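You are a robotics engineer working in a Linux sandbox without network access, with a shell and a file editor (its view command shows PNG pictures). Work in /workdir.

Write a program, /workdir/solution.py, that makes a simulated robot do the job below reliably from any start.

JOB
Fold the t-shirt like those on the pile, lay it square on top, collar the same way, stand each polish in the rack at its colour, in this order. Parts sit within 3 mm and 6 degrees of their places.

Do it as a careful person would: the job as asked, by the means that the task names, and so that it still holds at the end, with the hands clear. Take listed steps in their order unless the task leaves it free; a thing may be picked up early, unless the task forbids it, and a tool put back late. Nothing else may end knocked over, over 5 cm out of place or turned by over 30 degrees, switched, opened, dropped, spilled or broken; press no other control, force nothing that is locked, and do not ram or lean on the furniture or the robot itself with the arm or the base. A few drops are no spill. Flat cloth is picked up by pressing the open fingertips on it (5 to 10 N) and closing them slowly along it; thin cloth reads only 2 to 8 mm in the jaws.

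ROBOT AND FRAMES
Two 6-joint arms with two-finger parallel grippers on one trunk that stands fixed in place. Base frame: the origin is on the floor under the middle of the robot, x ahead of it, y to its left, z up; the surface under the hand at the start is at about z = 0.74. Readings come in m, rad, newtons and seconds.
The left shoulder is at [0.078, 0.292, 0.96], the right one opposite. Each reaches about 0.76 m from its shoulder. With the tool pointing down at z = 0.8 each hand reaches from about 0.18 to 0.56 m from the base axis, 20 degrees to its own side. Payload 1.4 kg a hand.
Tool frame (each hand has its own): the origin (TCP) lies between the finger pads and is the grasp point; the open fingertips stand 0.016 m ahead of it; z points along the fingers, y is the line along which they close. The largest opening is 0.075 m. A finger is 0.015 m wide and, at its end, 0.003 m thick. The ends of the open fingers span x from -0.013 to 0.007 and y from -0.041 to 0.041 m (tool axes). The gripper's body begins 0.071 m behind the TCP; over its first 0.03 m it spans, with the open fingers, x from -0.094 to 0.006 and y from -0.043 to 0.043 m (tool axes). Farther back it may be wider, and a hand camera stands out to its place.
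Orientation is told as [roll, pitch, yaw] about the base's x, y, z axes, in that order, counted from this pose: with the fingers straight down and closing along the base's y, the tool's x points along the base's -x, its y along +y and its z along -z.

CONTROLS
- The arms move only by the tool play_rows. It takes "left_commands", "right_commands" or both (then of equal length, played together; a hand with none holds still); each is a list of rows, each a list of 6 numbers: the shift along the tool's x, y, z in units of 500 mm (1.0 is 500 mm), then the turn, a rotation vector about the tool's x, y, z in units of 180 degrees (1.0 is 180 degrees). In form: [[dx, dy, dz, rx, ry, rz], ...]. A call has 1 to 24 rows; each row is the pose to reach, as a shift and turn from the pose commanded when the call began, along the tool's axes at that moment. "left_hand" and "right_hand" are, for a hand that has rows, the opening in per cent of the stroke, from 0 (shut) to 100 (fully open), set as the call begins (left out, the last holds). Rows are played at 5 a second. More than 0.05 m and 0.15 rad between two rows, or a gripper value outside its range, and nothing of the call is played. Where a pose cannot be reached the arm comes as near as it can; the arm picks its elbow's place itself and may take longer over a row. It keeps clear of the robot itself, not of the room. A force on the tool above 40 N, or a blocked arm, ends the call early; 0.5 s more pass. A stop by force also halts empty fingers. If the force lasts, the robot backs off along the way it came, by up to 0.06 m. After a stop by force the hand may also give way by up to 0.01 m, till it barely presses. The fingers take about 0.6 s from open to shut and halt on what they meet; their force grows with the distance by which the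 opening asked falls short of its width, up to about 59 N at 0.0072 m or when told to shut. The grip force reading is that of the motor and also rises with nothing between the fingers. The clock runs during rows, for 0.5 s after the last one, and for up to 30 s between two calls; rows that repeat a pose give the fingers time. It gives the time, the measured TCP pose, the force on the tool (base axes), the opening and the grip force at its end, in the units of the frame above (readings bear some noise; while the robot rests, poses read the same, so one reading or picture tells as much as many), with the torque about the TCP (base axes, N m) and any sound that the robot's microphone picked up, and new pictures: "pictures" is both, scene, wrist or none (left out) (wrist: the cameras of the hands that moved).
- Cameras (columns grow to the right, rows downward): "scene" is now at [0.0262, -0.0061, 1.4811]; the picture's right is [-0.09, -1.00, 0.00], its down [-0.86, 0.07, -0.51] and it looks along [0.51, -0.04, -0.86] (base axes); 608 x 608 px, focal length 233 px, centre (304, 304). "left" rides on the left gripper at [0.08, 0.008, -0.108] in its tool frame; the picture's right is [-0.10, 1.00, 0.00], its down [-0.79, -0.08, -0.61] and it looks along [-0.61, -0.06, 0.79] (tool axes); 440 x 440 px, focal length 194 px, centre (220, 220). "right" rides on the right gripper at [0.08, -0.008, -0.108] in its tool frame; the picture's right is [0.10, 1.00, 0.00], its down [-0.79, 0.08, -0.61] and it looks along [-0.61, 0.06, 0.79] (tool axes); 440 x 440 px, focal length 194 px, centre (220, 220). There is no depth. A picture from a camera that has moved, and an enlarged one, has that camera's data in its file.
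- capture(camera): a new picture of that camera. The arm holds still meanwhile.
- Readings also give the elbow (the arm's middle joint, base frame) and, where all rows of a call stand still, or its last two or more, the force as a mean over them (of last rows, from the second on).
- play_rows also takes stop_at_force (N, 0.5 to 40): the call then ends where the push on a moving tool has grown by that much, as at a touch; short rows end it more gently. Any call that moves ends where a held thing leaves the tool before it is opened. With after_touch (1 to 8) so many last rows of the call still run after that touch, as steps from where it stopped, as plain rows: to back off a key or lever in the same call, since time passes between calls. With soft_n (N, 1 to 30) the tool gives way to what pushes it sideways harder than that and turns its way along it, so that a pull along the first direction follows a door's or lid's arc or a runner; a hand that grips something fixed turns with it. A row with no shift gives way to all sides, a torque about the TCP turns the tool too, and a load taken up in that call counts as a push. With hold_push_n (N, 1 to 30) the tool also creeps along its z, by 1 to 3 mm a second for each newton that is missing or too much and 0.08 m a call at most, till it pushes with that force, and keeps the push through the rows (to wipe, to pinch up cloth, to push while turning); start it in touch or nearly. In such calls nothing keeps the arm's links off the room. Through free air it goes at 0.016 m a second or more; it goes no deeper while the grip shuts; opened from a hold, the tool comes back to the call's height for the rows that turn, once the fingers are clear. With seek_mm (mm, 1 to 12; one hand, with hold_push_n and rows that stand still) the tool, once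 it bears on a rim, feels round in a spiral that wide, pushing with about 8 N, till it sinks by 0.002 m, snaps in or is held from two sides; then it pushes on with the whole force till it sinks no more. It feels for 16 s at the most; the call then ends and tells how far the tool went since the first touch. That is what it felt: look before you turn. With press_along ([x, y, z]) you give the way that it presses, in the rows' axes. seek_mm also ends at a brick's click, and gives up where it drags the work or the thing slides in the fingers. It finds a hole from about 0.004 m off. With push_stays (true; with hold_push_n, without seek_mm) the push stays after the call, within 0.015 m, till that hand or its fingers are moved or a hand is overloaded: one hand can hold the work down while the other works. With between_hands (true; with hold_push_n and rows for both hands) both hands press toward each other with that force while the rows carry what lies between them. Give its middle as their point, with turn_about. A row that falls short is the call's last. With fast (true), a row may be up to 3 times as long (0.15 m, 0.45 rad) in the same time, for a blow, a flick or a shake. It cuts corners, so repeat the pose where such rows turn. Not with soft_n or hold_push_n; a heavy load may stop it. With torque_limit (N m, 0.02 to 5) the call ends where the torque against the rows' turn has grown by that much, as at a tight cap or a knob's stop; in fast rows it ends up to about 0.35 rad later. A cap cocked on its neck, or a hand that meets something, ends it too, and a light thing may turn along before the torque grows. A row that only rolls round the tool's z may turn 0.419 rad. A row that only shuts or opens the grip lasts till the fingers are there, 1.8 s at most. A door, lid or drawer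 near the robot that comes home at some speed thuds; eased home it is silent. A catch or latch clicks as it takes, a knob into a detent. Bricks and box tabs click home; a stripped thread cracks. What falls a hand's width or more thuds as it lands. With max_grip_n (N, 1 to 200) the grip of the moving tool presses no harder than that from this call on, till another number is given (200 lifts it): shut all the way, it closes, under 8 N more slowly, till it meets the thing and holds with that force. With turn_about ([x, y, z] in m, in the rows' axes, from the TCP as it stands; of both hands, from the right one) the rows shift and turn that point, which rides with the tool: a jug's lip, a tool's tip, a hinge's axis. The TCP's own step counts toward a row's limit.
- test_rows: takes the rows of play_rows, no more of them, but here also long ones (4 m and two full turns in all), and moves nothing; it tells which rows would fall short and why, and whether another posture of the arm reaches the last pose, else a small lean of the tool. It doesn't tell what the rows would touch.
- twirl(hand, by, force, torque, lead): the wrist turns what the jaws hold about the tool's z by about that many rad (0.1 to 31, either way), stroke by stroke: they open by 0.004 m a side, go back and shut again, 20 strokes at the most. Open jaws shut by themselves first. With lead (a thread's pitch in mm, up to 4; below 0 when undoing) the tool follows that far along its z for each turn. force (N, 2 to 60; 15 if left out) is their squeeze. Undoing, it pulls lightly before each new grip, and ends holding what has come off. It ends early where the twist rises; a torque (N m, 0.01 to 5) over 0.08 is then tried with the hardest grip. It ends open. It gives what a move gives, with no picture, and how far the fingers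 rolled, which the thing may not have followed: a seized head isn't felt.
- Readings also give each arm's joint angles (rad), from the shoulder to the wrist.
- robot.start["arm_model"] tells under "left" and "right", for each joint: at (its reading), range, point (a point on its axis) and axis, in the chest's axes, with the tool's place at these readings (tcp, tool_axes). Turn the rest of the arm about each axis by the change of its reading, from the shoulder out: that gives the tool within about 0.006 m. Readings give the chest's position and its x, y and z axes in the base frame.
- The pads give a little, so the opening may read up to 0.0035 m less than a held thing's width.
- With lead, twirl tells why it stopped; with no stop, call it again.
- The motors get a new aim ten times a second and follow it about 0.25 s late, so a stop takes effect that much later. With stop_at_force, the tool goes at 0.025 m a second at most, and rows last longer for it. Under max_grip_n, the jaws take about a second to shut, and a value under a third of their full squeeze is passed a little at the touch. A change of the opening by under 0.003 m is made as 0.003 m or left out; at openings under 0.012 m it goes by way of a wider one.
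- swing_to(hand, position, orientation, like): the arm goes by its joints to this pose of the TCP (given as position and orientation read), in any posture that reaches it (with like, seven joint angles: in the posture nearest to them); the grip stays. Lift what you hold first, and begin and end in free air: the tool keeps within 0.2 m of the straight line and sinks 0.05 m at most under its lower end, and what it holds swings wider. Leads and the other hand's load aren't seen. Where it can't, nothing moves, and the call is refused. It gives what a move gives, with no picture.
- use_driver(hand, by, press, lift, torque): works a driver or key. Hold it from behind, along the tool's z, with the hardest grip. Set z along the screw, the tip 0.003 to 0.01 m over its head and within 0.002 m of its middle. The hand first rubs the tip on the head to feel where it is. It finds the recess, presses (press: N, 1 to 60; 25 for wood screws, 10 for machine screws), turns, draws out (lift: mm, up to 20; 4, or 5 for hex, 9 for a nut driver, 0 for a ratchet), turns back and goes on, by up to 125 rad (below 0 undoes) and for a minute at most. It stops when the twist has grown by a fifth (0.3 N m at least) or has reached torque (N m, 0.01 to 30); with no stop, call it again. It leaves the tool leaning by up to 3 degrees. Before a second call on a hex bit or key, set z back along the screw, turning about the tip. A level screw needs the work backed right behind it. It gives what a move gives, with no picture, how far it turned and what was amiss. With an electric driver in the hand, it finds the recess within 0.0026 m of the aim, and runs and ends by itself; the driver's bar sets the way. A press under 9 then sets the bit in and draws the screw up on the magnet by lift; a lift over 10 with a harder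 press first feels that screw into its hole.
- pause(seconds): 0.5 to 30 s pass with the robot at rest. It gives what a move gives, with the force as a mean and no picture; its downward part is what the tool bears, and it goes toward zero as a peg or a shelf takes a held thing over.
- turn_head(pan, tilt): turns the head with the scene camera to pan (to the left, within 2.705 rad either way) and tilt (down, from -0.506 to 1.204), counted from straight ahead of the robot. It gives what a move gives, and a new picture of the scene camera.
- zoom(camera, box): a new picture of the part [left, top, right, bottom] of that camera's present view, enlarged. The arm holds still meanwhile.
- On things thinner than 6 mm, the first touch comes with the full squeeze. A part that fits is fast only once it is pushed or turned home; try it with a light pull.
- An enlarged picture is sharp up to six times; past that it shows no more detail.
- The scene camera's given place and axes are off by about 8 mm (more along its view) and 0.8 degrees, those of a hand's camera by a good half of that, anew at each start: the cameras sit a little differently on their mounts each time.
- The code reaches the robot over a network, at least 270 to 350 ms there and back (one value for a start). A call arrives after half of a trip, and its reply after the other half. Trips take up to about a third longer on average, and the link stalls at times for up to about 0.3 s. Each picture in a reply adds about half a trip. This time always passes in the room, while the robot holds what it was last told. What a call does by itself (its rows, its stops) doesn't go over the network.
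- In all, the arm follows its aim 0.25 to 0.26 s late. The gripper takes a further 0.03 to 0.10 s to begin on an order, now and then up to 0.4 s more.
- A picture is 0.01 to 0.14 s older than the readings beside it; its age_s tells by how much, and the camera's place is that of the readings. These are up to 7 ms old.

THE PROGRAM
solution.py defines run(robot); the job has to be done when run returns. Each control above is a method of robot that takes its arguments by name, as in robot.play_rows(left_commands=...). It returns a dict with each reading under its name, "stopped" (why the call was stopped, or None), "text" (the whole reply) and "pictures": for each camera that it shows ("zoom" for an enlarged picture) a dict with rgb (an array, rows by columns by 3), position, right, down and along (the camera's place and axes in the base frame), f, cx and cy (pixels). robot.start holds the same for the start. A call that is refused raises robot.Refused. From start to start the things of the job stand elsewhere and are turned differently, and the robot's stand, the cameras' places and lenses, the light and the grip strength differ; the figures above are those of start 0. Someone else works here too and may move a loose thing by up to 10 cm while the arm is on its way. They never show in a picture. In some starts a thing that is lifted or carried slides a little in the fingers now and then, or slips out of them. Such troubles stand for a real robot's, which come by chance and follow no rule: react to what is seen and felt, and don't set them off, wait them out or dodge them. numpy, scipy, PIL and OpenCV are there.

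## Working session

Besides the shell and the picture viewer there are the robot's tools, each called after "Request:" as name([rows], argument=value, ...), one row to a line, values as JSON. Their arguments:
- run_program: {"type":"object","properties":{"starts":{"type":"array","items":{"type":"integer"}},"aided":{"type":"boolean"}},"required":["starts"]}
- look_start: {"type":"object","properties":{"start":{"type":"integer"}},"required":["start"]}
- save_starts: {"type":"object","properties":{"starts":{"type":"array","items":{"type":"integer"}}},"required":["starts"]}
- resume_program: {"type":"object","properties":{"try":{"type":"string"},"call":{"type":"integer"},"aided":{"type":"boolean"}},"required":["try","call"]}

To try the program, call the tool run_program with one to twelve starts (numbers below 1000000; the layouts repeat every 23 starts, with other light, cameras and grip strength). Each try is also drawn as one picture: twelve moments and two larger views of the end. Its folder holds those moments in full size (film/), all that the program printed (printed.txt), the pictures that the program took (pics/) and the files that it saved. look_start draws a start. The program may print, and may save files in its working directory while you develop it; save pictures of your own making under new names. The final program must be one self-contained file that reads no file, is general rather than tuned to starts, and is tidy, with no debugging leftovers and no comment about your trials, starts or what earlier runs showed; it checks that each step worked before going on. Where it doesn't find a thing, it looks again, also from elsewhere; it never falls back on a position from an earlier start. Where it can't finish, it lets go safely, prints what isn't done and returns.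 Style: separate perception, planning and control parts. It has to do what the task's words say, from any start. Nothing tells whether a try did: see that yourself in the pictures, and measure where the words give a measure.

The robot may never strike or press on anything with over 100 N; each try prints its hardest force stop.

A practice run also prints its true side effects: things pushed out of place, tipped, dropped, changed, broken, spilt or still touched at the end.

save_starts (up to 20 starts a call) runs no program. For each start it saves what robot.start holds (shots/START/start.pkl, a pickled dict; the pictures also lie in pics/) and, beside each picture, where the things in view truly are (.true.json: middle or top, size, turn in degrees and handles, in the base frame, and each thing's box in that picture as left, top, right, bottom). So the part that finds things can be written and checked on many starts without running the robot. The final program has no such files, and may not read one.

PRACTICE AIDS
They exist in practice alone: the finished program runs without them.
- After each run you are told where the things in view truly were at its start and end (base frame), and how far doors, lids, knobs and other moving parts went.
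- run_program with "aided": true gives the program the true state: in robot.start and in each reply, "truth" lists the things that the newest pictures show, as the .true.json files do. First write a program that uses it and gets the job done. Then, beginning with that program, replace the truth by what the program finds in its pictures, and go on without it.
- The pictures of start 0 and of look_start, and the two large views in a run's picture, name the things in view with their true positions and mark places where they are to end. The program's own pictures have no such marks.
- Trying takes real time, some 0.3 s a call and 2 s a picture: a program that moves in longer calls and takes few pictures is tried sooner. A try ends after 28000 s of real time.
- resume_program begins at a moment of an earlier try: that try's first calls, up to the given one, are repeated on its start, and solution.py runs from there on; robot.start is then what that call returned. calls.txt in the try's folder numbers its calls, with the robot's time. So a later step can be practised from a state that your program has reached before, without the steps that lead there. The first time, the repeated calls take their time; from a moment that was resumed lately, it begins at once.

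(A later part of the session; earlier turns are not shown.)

Request:
run_program(starts=[4014,4015,4016,4017,4018,4019,4020,4021,4022,4023,4024,4030], aided=true)

```text
start 4014: the program ran to its end; ended at 541 s after 241 calls; force stops 0; side effects: none; picture: runs/043_start4014/film.png
truly, at the start (base frame, m): green t-shirt middle [0.474, -0.14, 0.742], its own corners (two of the hem, then the upper outer ends) [[0.214, 0.042, 0.742], [0.214, -0.322, 0.743], [0.601, -0.415, 0.743], [0.601, 0.134, 0.743]], the middle of its top edge [0.698, -0.14, 0.742], 100% lying open; party rack middle [0.578, 0.24, 0.75], turned -70.0 degrees; party polish middle [0.351, 0.175, 0.766], turned -170.0 degrees; party polish middle [0.365, 0.271, 0.766], turned -148.0 degrees; party polish middle [0.305, 0.34, 0.766], turned 134.0 degrees; party polish middle [0.303, 0.128, 0.766], turned 121.0 degrees; party polish middle [0.313, 0.225, 0.766], turned -105.0 degrees
truly, at the end (base frame, m): green t-shirt middle [0.405, -0.548, 0.793], its own corners (two of the hem, then the upper outer ends) [[0.518, -0.503, 0.783], [0.513, -0.597, 0.783], [0.443, -0.532, 0.782], [0.428, -0.585, 0.797]], the middle of its top edge [0.525, -0.545, 0.784], 29% lying open; party rack middle [0.569, 0.24, 0.75], turned -69.0 degrees; party polish middle [0.581, 0.298, 0.776], turned -148.0 degrees; party polish middle [0.598, 0.251, 0.776], turned -148.0 degrees; party polish middle [0.615, 0.205, 0.776], turned 78.0 degrees; party polish middle [0.541, 0.256, 0.776], turned 151.0 degrees; party polish middle [0.559, 0.21, 0.776], turned -89.0 degrees; folded green t-shirt middle [0.407, -0.561, 0.771], turned -91.0 degrees; folded green t-shirt middle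 [0.409, -0.561, 0.75], turned -93.0 degrees
Done: getting ready.
Done: making room for the shirt.
Done: folding the shirt onto the pile.
Done: leaving the pile in its place.
Done: standing the polishes in the rack.

start 4015: the program ran to its end; ended at 502 s after 228 calls; force stops 0; side effects: none; picture: runs/043_start4015/film.png
truly, at the start (base frame, m): green t-shirt middle [0.524, -0.09, 0.742], its own corners (two of the hem, then the upper outer ends) [[0.264, 0.092, 0.742], [0.264, -0.272, 0.743], [0.651, -0.364, 0.743], [0.651, 0.184, 0.743]], the middle of its top edge [0.748, -0.09, 0.742], 100% lying open; party rack middle [0.623, 0.299, 0.75], turned -89.0 degrees; party polish middle [0.451, 0.164, 0.766], turned -11.0 degrees; party polish middle [0.374, 0.321, 0.766], turned -5.0 degrees; party polish middle [0.273, 0.249, 0.766], turned -89.0 degrees; party polish middle [0.504, 0.214, 0.766], turned -139.0 degrees; party polish middle [0.379, 0.194, 0.766], turned -70.0 degrees
truly, at the end (base frame, m): green t-shirt middle [0.442, -0.484, 0.795], its own corners (two of the hem, then the upper outer ends) [[0.551, -0.42, 0.783], [0.556, -0.519, 0.783], [0.48, -0.478, 0.782], [0.465, -0.498, 0.798]], the middle of its top edge [0.562, -0.472, 0.79], 29% lying open; party rack middle [0.612, 0.3, 0.75], turned -88.0 degrees; party polish middle [0.641, 0.35, 0.776], turned 13.0 degrees; party polish middle [0.644, 0.301, 0.776], turned -8.0 degrees; party polish middle [0.644, 0.251, 0.776], turned -16.0 degrees; party polish middle [0.591, 0.324, 0.776], turned -126.0 degrees; party polish middle [0.592, 0.274, 0.776], turned -54.0 degrees; folded green t-shirt middle [0.444, -0.489, 0.771], turned -85.0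 degrees; folded green t-shirt middle [0.449, -0.483, 0.75], turned -86.0 degrees
Done: getting ready.
Done: making room for the shirt.
Done: folding the shirt onto the pile.
Done: leaving the pile in its place.
Done: standing the polishes in the rack.

start 4016: the program ran to its end; ended at 700 s after 322 calls; force stops 0; side effects: none; picture: runs/043_start4016/film.png
truly, at the start (base frame, m): green t-shirt middle [0.524, -0.14, 0.742], its own corners (two of the hem, then the upper outer ends) [[0.264, 0.042, 0.742], [0.264, -0.322, 0.743], [0.651, -0.415, 0.743], [0.651, 0.134, 0.743]], the middle of its top edge [0.748, -0.14, 0.742], 100% lying open; party rack middle [0.691, 0.243, 0.75], turned 53.0 degrees; party polish middle [0.53, 0.161, 0.766], turned -1.0 degrees; party polish middle [0.564, 0.279, 0.766], turned 105.0 degrees; party polish middle [0.503, 0.3, 0.766], turned 22.0 degrees; party polish middle [0.465, 0.142, 0.766], turned -83.0 degrees; party polish middle [0.509, 0.206, 0.766], turned -62.0 degrees
truly, at the end (base frame, m): green t-shirt middle [0.511, -0.554, 0.793], its own corners (two of the hem, then the upper outer ends) [[0.633, -0.524, 0.782], [0.615, -0.623, 0.782], [0.552, -0.55, 0.783], [0.553, -0.571, 0.787]], the middle of its top edge [0.628, -0.579, 0.784], 30% lying open; party rack middle [0.677, 0.245, 0.75], turned 54.0 degrees; party polish middle [0.433, 0.34, 0.766], turned 30.0 degrees; party polish middle [0.652, 0.263, 0.776], turned 103.0 degrees; party polish middle [0.681, 0.304, 0.776], turned 12.0 degrees; party polish middle [0.68, 0.212, 0.776], turned -57.0 degrees; party polish middle [0.709, 0.253, 0.776], turned -45.0 degrees; folded green t-shirt middle [0.504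, -0.562, 0.771], turned -103.0 degrees; folded green t-shirt middle [0.505, -0.564, 0.75], turned -103.0 degrees
Done: getting ready.
Done: making room for the shirt.
Done: folding the shirt onto the pile.
Done: leaving the pile in its place.
Not done: standing the polishes in the rack (only 4 of 5 polishes stand in the rack).

start 4017: the program ran to its end; ended at 590 s after 257 calls; force stops 0; side effects: none; picture: runs/043_start4017/film.png
truly, at the start (base frame, m): green t-shirt middle [0.474, -0.14, 0.742], its own corners (two of the hem, then the upper outer ends) [[0.214, 0.042, 0.742], [0.214, -0.322, 0.743], [0.601, -0.415, 0.743], [0.601, 0.134, 0.743]], the middle of its top edge [0.698, -0.14, 0.742], 100% lying open; party rack middle [0.579, 0.227, 0.75], turned -97.0 degrees; party polish middle [0.422, 0.255, 0.766], turned 177.0 degrees; party polish middle [0.442, 0.306, 0.766], turned -138.0 degrees; party polish middle [0.339, 0.347, 0.766], turned -35.0 degrees; party polish middle [0.438, 0.191, 0.766], turned 56.0 degrees; party polish middle [0.345, 0.108, 0.766], turned -134.0 degrees
truly, at the end (base frame, m): green t-shirt middle [0.402, -0.53, 0.794], its own corners (two of the hem, then the upper outer ends) [[0.517, -0.527, 0.783], [0.497, -0.583, 0.783], [0.447, -0.517, 0.783], [0.422, -0.567, 0.799]], the middle of its top edge [0.519, -0.565, 0.784], 28% lying open; party rack middle [0.567, 0.229, 0.75], turned -97.0 degrees; party polish middle [0.604, 0.275, 0.776], turned -179.0 degrees; party polish middle [0.598, 0.226, 0.776], turned -146.0 degrees; party polish middle [0.592, 0.176, 0.776], turned -56.0 degrees; party polish middle [0.55, 0.257, 0.776], turned 68.0 degrees; party polish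 middle [0.543, 0.207, 0.776], turned -110.0 degrees; folded green t-shirt middle [0.405, -0.534, 0.771], turned -104.0 degrees; folded green t-shirt middle [0.406, -0.541, 0.75], turned -105.0 degrees
Done: getting ready.
Done: making room for the shirt.
Done: folding the shirt onto the pile.
Done: leaving the pile in its place.
Done: standing the polishes in the rack.

start 4018: the program ran to its end; ended at 557 s after 255 calls; force stops 0; side effects: none; picture: runs/043_start4018/film.png
truly, at the start (base frame, m): green t-shirt middle [0.474, -0.14, 0.742], its own corners (two of the hem, then the upper outer ends) [[0.214, 0.042, 0.742], [0.214, -0.322, 0.743], [0.601, -0.414, 0.743], [0.601, 0.134, 0.743]], the middle of its top edge [0.698, -0.14, 0.742], 100% lying open; party rack middle [0.557, 0.229, 0.75], turned -89.0 degrees; party polish middle [0.344, 0.099, 0.766], turned -64.0 degrees; party polish middle [0.629, 0.341, 0.766], turned -146.0 degrees; party polish middle [0.326, 0.246, 0.766], turned -90.0 degrees; party polish middle [0.413, 0.127, 0.766], turned -31.0 degrees; party polish middle [0.424, 0.26, 0.766], turned 57.0 degrees
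truly, at the end (base frame, m): green t-shirt middle [0.387, -0.515, 0.794], its own corners (two of the hem, then the upper outer ends) [[0.462, -0.446, 0.787], [0.492, -0.568, 0.783], [0.413, -0.496, 0.782], [0.404, -0.53, 0.799]], the middle of its top edge [0.5, -0.539, 0.787], 29% lying open; party rack middle [0.54, 0.231, 0.75], turned -89.0 degrees; party polish middle [0.571, 0.281, 0.776], turned -34.0 degrees; party polish middle [0.571, 0.231, 0.776], turned -157.0 degrees; party polish middle [0.572, 0.181, 0.776], turned -88.0 degrees; party polish middle [0.518, 0.256, 0.776], turned -10.0 degrees; party polish middle [0.519, 0.205, 0.776], turned 52.0 degrees; folded green t-shirt middle [0.39, -0.528, 0.771], turned -103.0 degrees; folded green t-shirt middle [0.394, -0.536, 0.75], turned -103.0 degrees
Done: getting ready.
Done: making room for the shirt.
Done: folding the shirt onto the pile.
Done: leaving the pile in its place.
Done: standing the polishes in the rack.

start 4019: the program ran to its end; ended at 648 s after 280 calls; force stops 0; side effects: none; picture: runs/043_start4019/film.png
truly, at the start (base frame, m): green t-shirt middle [0.524, -0.14, 0.742], its own corners (two of the hem, then the upper outer ends) [[0.264, 0.042, 0.742], [0.264, -0.322, 0.743], [0.651, -0.415, 0.743], [0.651, 0.134, 0.743]], the middle of its top edge [0.748, -0.14, 0.742], 100% lying open; party rack middle [0.685, 0.256, 0.75], turned -33.0 degrees; party polish middle [0.505, 0.189, 0.766], turned -81.0 degrees; party polish middle [0.549, 0.368, 0.766], turned 97.0 degrees; party polish middle [0.469, 0.283, 0.766], turned 82.0 degrees; party polish middle [0.448, 0.129, 0.766], turned 153.0 degrees; party polish middle [0.482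, 0.07, 0.766], turned -108.0 degrees
truly, at the end (base frame, m): green t-shirt middle [0.481, -0.564, 0.794], its own corners (two of the hem, then the upper outer ends) [[0.6, -0.521, 0.783], [0.575, -0.59, 0.783], [0.5, -0.556, 0.783], [0.532, -0.567, 0.794]], the middle of its top edge [0.602, -0.568, 0.786], 29% lying open; party rack middle [0.67, 0.259, 0.75], turned -32.0 degrees; party polish middle [0.643, 0.311, 0.776], turned -66.0 degrees; party polish middle [0.686, 0.285, 0.776], turned 86.0 degrees; party polish middle [0.729, 0.259, 0.776], turned 82.0 degrees; party polish middle [0.637, 0.254, 0.776], turned 172.0 degrees; party polish middle [0.679, 0.228, 0.776], turned -85.0 degrees; folded green t-shirt middle [0.488, -0.572, 0.771], turned -92.0 degrees; folded green t-shirt middle [0.491, -0.572, 0.75], turned -92.0 degrees
Done: getting ready.
Done: making room for the shirt.
Done: folding the shirt onto the pile.
Done: leaving the pile in its place.
Done: standing the polishes in the rack.

start 4020: the program ran to its end; ended at 617 s after 278 calls; force stops 1, the hardest at 40 N; side effects: none; picture: runs/043_start4020/film.png
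truly, at the start (base frame, m): green t-shirt middle [0.474, -0.14, 0.742], its own corners (two of the hem, then the upper outer ends) [[0.214, 0.042, 0.742], [0.214, -0.322, 0.743], [0.601, -0.415, 0.743], [0.601, 0.134, 0.743]], the middle of its top edge [0.698, -0.14, 0.742], 100% lying open; party rack middle [0.579, 0.25, 0.75], turned 78.0 degrees; party polish middle [0.429, 0.138, 0.766], turned -58.0 degrees; party polish middle [0.435, 0.305, 0.766], turned 103.0 degrees; party polish middle [0.476, 0.39, 0.766], turned -174.0 degrees; party polish middle [0.459, 0.222, 0.766], turned -100.0 degrees; party polish middle [0.346, 0.136, 0.766], turned 132.0 degrees
truly, at the end (base frame, m): green t-shirt middle [0.411, -0.535, 0.793], its own corners (two of the hem, then the upper outer ends) [[0.525, -0.498, 0.783], [0.528, -0.578, 0.783], [0.436, -0.504, 0.782], [0.44, -0.568, 0.796]], the middle of its top edge [0.531, -0.529, 0.789], 28% lying open; party rack middle [0.568, 0.254, 0.75], turned 78.0 degrees; party polish middle [0.526, 0.212, 0.776], turned -44.0 degrees; party polish middle [0.537, 0.261, 0.776], turned 97.0 degrees; party polish middle [0.547, 0.31, 0.776], turned 174.0 degrees; party polish middle [0.582, 0.226, 0.776], turned -98.0 degrees; party polish middle [0.593, 0.274, 0.776], turned 156.0 degrees; folded green t-shirt middle [0.414, -0.542, 0.771], turned -90.0 degrees; folded green t-shirt middle [0.416, -0.542, 0.75], turned -91.0 degrees
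Done: getting ready.
Done: making room for the shirt.
Done: folding the shirt onto the pile.
Done: leaving the pile in its place.
Done: standing the polishes in the rack.

start 4021: the program ran to its end; ended at 633 s after 290 calls; force stops 0; side effects: none; picture: runs/043_start4021/film.png
truly, at the start (base frame, m): green t-shirt middle [0.524, -0.14, 0.742], its own corners (two of the hem, then the upper outer ends) [[0.264, 0.042, 0.742], [0.264, -0.322, 0.743], [0.651, -0.414, 0.743], [0.651, 0.134, 0.743]], the middle of its top edge [0.748, -0.14, 0.742], 100% lying open; party rack middle [0.645, 0.303, 0.75], turned 45.0 degrees; party polish middle [0.511, 0.095, 0.766], turned -128.0 degrees; party polish middle [0.496, 0.308, 0.766], turned 140.0 degrees; party polish middle [0.505, 0.374, 0.766], turned 141.0 degrees; party polish middle [0.403, 0.178, 0.766], turned -70.0 degrees; party polish middle [0.405, 0.322, 0.766], turned 109.0 degrees
truly, at the end (base frame, m): green t-shirt middle [0.446, -0.537, 0.794], its own corners (two of the hem, then the upper outer ends) [[0.545, -0.462, 0.783], [0.561, -0.565, 0.783], [0.468, -0.52, 0.782], [0.49, -0.541, 0.785]], the middle of its top edge [0.565, -0.521, 0.788], 29% lying open; party rack middle [0.633, 0.304, 0.75], turned 46.0 degrees; party polish middle [0.577, 0.289, 0.776], turned -94.0 degrees; party polish middle [0.61, 0.325, 0.776], turned 142.0 degrees; party polish middle [0.646, 0.361, 0.776], turned 136.0 degrees; party polish middle [0.631, 0.271, 0.776], turned -52.0 degrees; party polish middle [0.666, 0.307, 0.776], turned 107.0 degrees; folded green t-shirt middle [0.446, -0.546, 0.771], turned -81.0 degrees; folded green t-shirt middle [0.454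, -0.538, 0.75], turned -82.0 degrees
Done: getting ready.
Done: making room for the shirt.
Not done: folding the shirt onto the pile (the shirt does not lie neatly on the pile).
Done: leaving the pile in its place.
Done: standing the polishes in the rack.

start 4022: the program ran to its end; ended at 553 s after 245 calls; force stops 0; side effects: none; picture: runs/043_start4022/film.png
truly, at the start (base frame, m): green t-shirt middle [0.474, -0.14, 0.742], its own corners (two of the hem, then the upper outer ends) [[0.214, 0.042, 0.742], [0.214, -0.322, 0.743], [0.601, -0.415, 0.743], [0.601, 0.134, 0.743]], the middle of its top edge [0.698, -0.14, 0.742], 100% lying open; party rack middle [0.663, 0.247, 0.75], turned -161.0 degrees; party polish middle [0.471, 0.17, 0.766], turned -73.0 degrees; party polish middle [0.527, 0.367, 0.766], turned 64.0 degrees; party polish middle [0.447, 0.334, 0.766], turned 60.0 degrees; party polish middle [0.36, 0.215, 0.766], turned 11.0 degrees; party polish middle [0.259, 0.102, 0.766], turned 85.0 degrees
truly, at the end (base frame, m): green t-shirt middle [0.402, -0.529, 0.793], its own corners (two of the hem, then the upper outer ends) [[0.515, -0.484, 0.785], [0.513, -0.556, 0.783], [0.434, -0.519, 0.782], [0.412, -0.549, 0.798]], the middle of its top edge [0.52, -0.522, 0.788], 29% lying open; party rack middle [0.648, 0.25, 0.75], turned -161.0 degrees; party polish middle [0.705, 0.237, 0.776], turned -31.0 degrees; party polish middle [0.657, 0.221, 0.776], turned 47.0 degrees; party polish middle [0.61, 0.205, 0.776], turned 45.0 degrees; party polish middle [0.664, 0.278, 0.776], turned 24.0 degrees; party polish middle [0.618, 0.262, 0.776], turned 137.0 degrees; folded green t-shirt middle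 [0.406, -0.534, 0.771], turned -88.0 degrees; folded green t-shirt middle [0.41, -0.533, 0.75], turned -89.0 degrees
Done: getting ready.
Done: making room for the shirt.
Done: folding the shirt onto the pile.
Done: leaving the pile in its place.
Done: standing the polishes in the rack.

start 4023: the program ran to its end; ended at 566 s after 254 calls; force stops 0; side effects: none; picture: runs/043_start4023/film.png
truly, at the start (base frame, m): green t-shirt middle [0.474, -0.14, 0.742], its own corners (two of the hem, then the upper outer ends) [[0.214, 0.042, 0.742], [0.214, -0.322, 0.743], [0.601, -0.415, 0.743], [0.601, 0.134, 0.743]], the middle of its top edge [0.698, -0.14, 0.742], 100% lying open; party rack middle [0.672, 0.248, 0.75], turned -43.0 degrees; party polish middle [0.379, 0.143, 0.766], turned -12.0 degrees; party polish middle [0.506, 0.242, 0.766], turned -39.0 degrees; party polish middle [0.481, 0.439, 0.766], turned -82.0 degrees; party polish middle [0.308, 0.111, 0.766], turned -116.0 degrees; party polish middle [0.492, 0.308, 0.766], turned 20.0 degrees
truly, at the end (base frame, m): green t-shirt middle [0.36, -0.499, 0.792], its own corners (two of the hem, then the upper outer ends) [[0.472, -0.455, 0.783], [0.451, -0.522, 0.783], [0.407, -0.473, 0.782], [0.357, -0.536, 0.792]], the middle of its top edge [0.485, -0.497, 0.776], 30% lying open; party rack middle [0.66, 0.25, 0.75], turned -43.0 degrees; party polish middle [0.644, 0.307, 0.776], turned 15.0 degrees; party polish middle [0.681, 0.273, 0.776], turned -35.0 degrees; party polish middle [0.718, 0.239, 0.776], turned -106.0 degrees; party polish middle [0.627, 0.251, 0.776], turned -61.0 degrees; party polish middle [0.664, 0.218, 0.776], turned 11.0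 degrees; folded green t-shirt middle [0.36, -0.507, 0.771], turned -91.0 degrees; folded green t-shirt middle [0.363, -0.508, 0.75], turned -92.0 degrees
Done: getting ready.
Done: making room for the shirt.
Done: folding the shirt onto the pile.
Done: leaving the pile in its place.
Done: standing the polishes in the rack.

start 4024: the program ran to its end; ended at 559 s after 248 calls; force stops 0; side effects: none; picture: runs/043_start4024/film.png
truly, at the start (base frame, m): green t-shirt middle [0.474, -0.14, 0.742], its own corners (two of the hem, then the upper outer ends) [[0.214, 0.042, 0.742], [0.214, -0.322, 0.743], [0.601, -0.415, 0.743], [0.601, 0.134, 0.743]], the middle of its top edge [0.698, -0.14, 0.742], 100% lying open; party rack middle [0.689, 0.251, 0.75], turned 78.0 degrees; party polish middle [0.377, 0.147, 0.766], turned -157.0 degrees; party polish middle [0.434, 0.32, 0.766], turned -172.0 degrees; party polish middle [0.265, 0.224, 0.766], turned -72.0 degrees; party polish middle [0.53, 0.247, 0.766], turned -96.0 degrees; party polish middle [0.465, 0.232, 0.766], turned -165.0 degrees
truly, at the end (base frame, m): green t-shirt middle [0.44, -0.549, 0.795], its own corners (two of the hem, then the upper outer ends) [[0.555, -0.528, 0.783], [0.548, -0.591, 0.783], [0.463, -0.526, 0.782], [0.455, -0.577, 0.798]], the middle of its top edge [0.562, -0.565, 0.786], 28% lying open; party rack middle [0.676, 0.254, 0.75], turned 77.0 degrees; party polish middle [0.635, 0.212, 0.776], turned -113.0 degrees; party polish middle [0.646, 0.261, 0.776], turned -180.0 degrees; party polish middle [0.657, 0.31, 0.776], turned 9.0 degrees; party polish middle [0.691, 0.225, 0.776], turned -97.0 degrees; party polish middle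 [0.703, 0.274, 0.776], turned -173.0 degrees; folded green t-shirt middle [0.45, -0.555, 0.771], turned -96.0 degrees; folded green t-shirt middle [0.453, -0.56, 0.75], turned -97.0 degrees
Done: getting ready.
Done: making room for the shirt.
Done: folding the shirt onto the pile.
Done: leaving the pile in its place.
Done: standing the polishes in the rack.

start 4030: the program ran to its end; ended at 622 s after 272 calls; force stops 0; side effects: none; picture: runs/043_start4030/film.png
truly, at the start (base frame, m): green t-shirt middle [0.474, -0.14, 0.742], its own corners (two of the hem, then the upper outer ends) [[0.214, 0.042, 0.742], [0.214, -0.322, 0.743], [0.601, -0.415, 0.743], [0.601, 0.134, 0.743]], the middle of its top edge [0.698, -0.14, 0.742], 100% lying open; party rack middle [0.706, 0.308, 0.75], turned 113.0 degrees; party polish middle [0.354, 0.146, 0.766], turned -64.0 degrees; party polish middle [0.568, 0.283, 0.766], turned 169.0 degrees; party polish middle [0.23, 0.141, 0.766], turned 128.0 degrees; party polish middle [0.492, 0.351, 0.766], turned 132.0 degrees; party polish middle [0.48, 0.203, 0.766], turned 23.0 degrees
truly, at the end (base frame, m): green t-shirt middle [0.464, -0.588, 0.795], its own corners (two of the hem, then the upper outer ends) [[0.594, -0.596, 0.777], [0.558, -0.672, 0.781], [0.503, -0.579, 0.782], [0.472, -0.626, 0.802]], the middle of its top edge [0.567, -0.636, 0.787], 28% lying open; party rack middle [0.69, 0.309, 0.75], turned 114.0 degrees; party polish middle [0.681, 0.25, 0.776], turned -18.0 degrees; party polish middle [0.661, 0.296, 0.776], turned 172.0 degrees; party polish middle [0.641, 0.342, 0.776], turned -122.0 degrees; party polish middle [0.719, 0.294, 0.776], turned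 105.0 degrees; party polish middle [0.699, 0.34, 0.776], turned 59.0 degrees; folded green t-shirt middle [0.461, -0.583, 0.771], turned -115.0 degrees; folded green t-shirt middle [0.46, -0.578, 0.75], turned -118.0 degrees
Done: getting ready.
Done: making room for the shirt.
Done: folding the shirt onto the pile.
Done: leaving the pile in its place.
Done: standing the polishes in the rack.
```

```bash
cd /workdir && ls && ls runs | tail -15 && wc -l src/* && grep -h -E "SLACK|NEAT" runs/043*/log.txt
```

```text
__pycache__
a.txt
b.txt
cal.pkl
cal.py
crop.py
e1.py
e2.py
e3.py
e4.py
e5.py
e6.py
ed.py
f1.py
f2.py
f3.py
f4.py
f5.py
f6.py
f7.py
fake.py
final.py
grid.py
hang.py
hp.py
keys.py
kin.py
lay.py
lib0.py
lib1.py
lk.py
m.png
m0.png
m1.png
m_a_slid.png
m_a_strip.png
m_b_packet.png
m_b_staged.png
m_c_end.png
m_c_mid.png
m_d_nudge.png
mk.sh
mkcal.py
mkfinal.sh
mont.py
p025.pkl
p1.py
pc.py
pd.py
pf.py
pics
piles.pkl
pl.py
po.py
pushes.pkl
runs
rv.py
shots
sol023.py
sol025.py
sol026.py
sol031.py
sol034.py
sol036.py
sol037.py
sol038.py
sol039.py
solution.py
src
src_023
src_030
src_031
src_034
src_036
src_037
src_038
src_039
start0
summ.py
surv.py
sv2.py
t1.py
t10.py
t11.py
t12.py
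t13.py
t14.py
t15.py
t16.py
t17.py
t18.py
t19.py
t2.py
t20.py
t21.py
t22.py
t23.py
t3.py
t30.py
t31.py
t32.py
t33.py
t34.py
t35.py
t4.py
t4.txt
t40.py
t41.py
t42.py
t43.py
t44.py
t45.py
t46.py
t47.py
t48.py
t49.py
t5.py
t50.py
t51.py
t52.py
t53.py
t54.py
t55.py
t56.py
t57.py
t58.py
t6.py
t7.py
t8.py
t9.py
tr.py
tv.py
wristfit.pkl
ws.py
x1.py
x10.py
x11.py
x12.py
x13.py
x2.py
x3.py
x4.py
x5.py
x6.py
x7.py
x8.py
x9.py
040_start3041
041_start3041
042_start3041
043_start4014
043_start4015
043_start4016
043_start4017
043_start4018
043_start4019
043_start4020
043_start4021
043_start4022
043_start4023
043_start4024
043_start4030
   254 src/a_geometry.py
   305 src/b_perception.py
   253 src/b_polish.py
   323 src/c_planning.py
   107 src/c_polish.py
   218 src/d_control.py
    86 src/dbg.py
   237 src/e_job.py
   192 src/e_polish.py
    27 src/e_run.py
  2002 total
SLACK 0.93 print [11. -9.] -3.6 slack 13 5 tips [ 81. 110.] [-100.  109.] neck [array([109.,  30.])]
NEAT [ 6. 17.] 4.8 [11. 16.]
NEAT [ 6. 18.] 5.1 [12. 14.]
SLACK 0.9 print [ 9. -5.] -4.0 slack 14 -1 tips [ 80. 111.] [-99. 109.] neck [array([110.,  25.])]
NEAT [-1.  9.] 3.0 [15. 16.]
NEAT [-1.  9.] 2.9 [16. 11.]
SLACK 0.95 print [ 7. -8.] -3.2 slack 22 4 tips [ 82. 116.] [-100.  110.] neck [array([110.,  21.])]
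NEAT [0. 9.] 2.7 [ 2. 20.]
NEAT [0. 9.] 2.7 [10. 14.]
SLACK 0.97 print [5. 0.] -2.6 slack 11 0 tips [ 81. 116.] [-98. 113.] neck [array([113.,  30.])]
NEAT [4. 5.] 2.7 [6. 4.]
NEAT [4. 5.] 2.7 [7. 5.]
SLACK 0.97 print [ 5. -9.] -2.8 slack 9 6 tips [ 67. 104.] [-99. 110.] neck [array([101.,  26.])]
NEAT [-5. 11.] 5.0 [ 2. 19.]
NEAT [-4. 12.] 5.1 [ 8. 21.]
SLACK 0.96 print [ 5. -6.] -3.1 slack 21 0 tips [ 81. 116.] [-99. 109.] neck [array([107.,  19.])]
NEAT [-3. 12.] 0.8 [ 0. 18.]
NEAT [-3. 12.] 0.9 [ 1. 13.]
SLACK 0.95 print [ 5. -2.] -2.2 slack 13 -2 tips [ 82. 114.] [-99. 111.] neck [array([108.,  29.])]
NEAT [-0. 10.] 2.5 [ 9. 12.]
NEAT [ 1. 12.] 2.9 [11. 10.]
SLACK 0.9 print [10. -7.] -4.3 slack 24 -2 tips [ 81. 116.] [-99. 109.] neck [array([109.,  24.])]
NEAT [ 5. 11.] 1.7 [ 0. 27.]
SLACK 0.88 print [17. -7.] -5.7 slack 12 1 tips [ 81. 109.] [-99. 110.] neck [array([106.,  34.])]
NEAT [1. 9.] 2.2 [ 2. 10.]
NEAT [ 2. 11.] 2.6 [ 7. 11.]
SLACK 0.97 print [ 8. -2.] -1.5 slack 7 4 tips [ 81. 117.] [-100.  112.] neck [array([119.,  45.])]
NEAT [18.  8.] 4.1 [ 9. 14.]
NEAT [17.  8.] 4.3 [11. 11.]
SLACK 0.91 print [11. -7.] -1.3 slack 7 3 tips [ 81. 108.] [-99. 107.] neck [array([107.,  29.])]
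NEAT [-1.  8.] 1.3 [ 5. 14.]
NEAT [-1.  8.] 1.5 [ 6. 11.]
SLACK 0.94 print [ 6. -3.] -2.8 slack 9 0 tips [ 80. 109.] [-99. 110.] neck [array([105.,  27.])]
NEAT [-4.  5.] 1.5 [5. 6.]
NEAT [-4.  5.] 1.4 [13.  5.]
```

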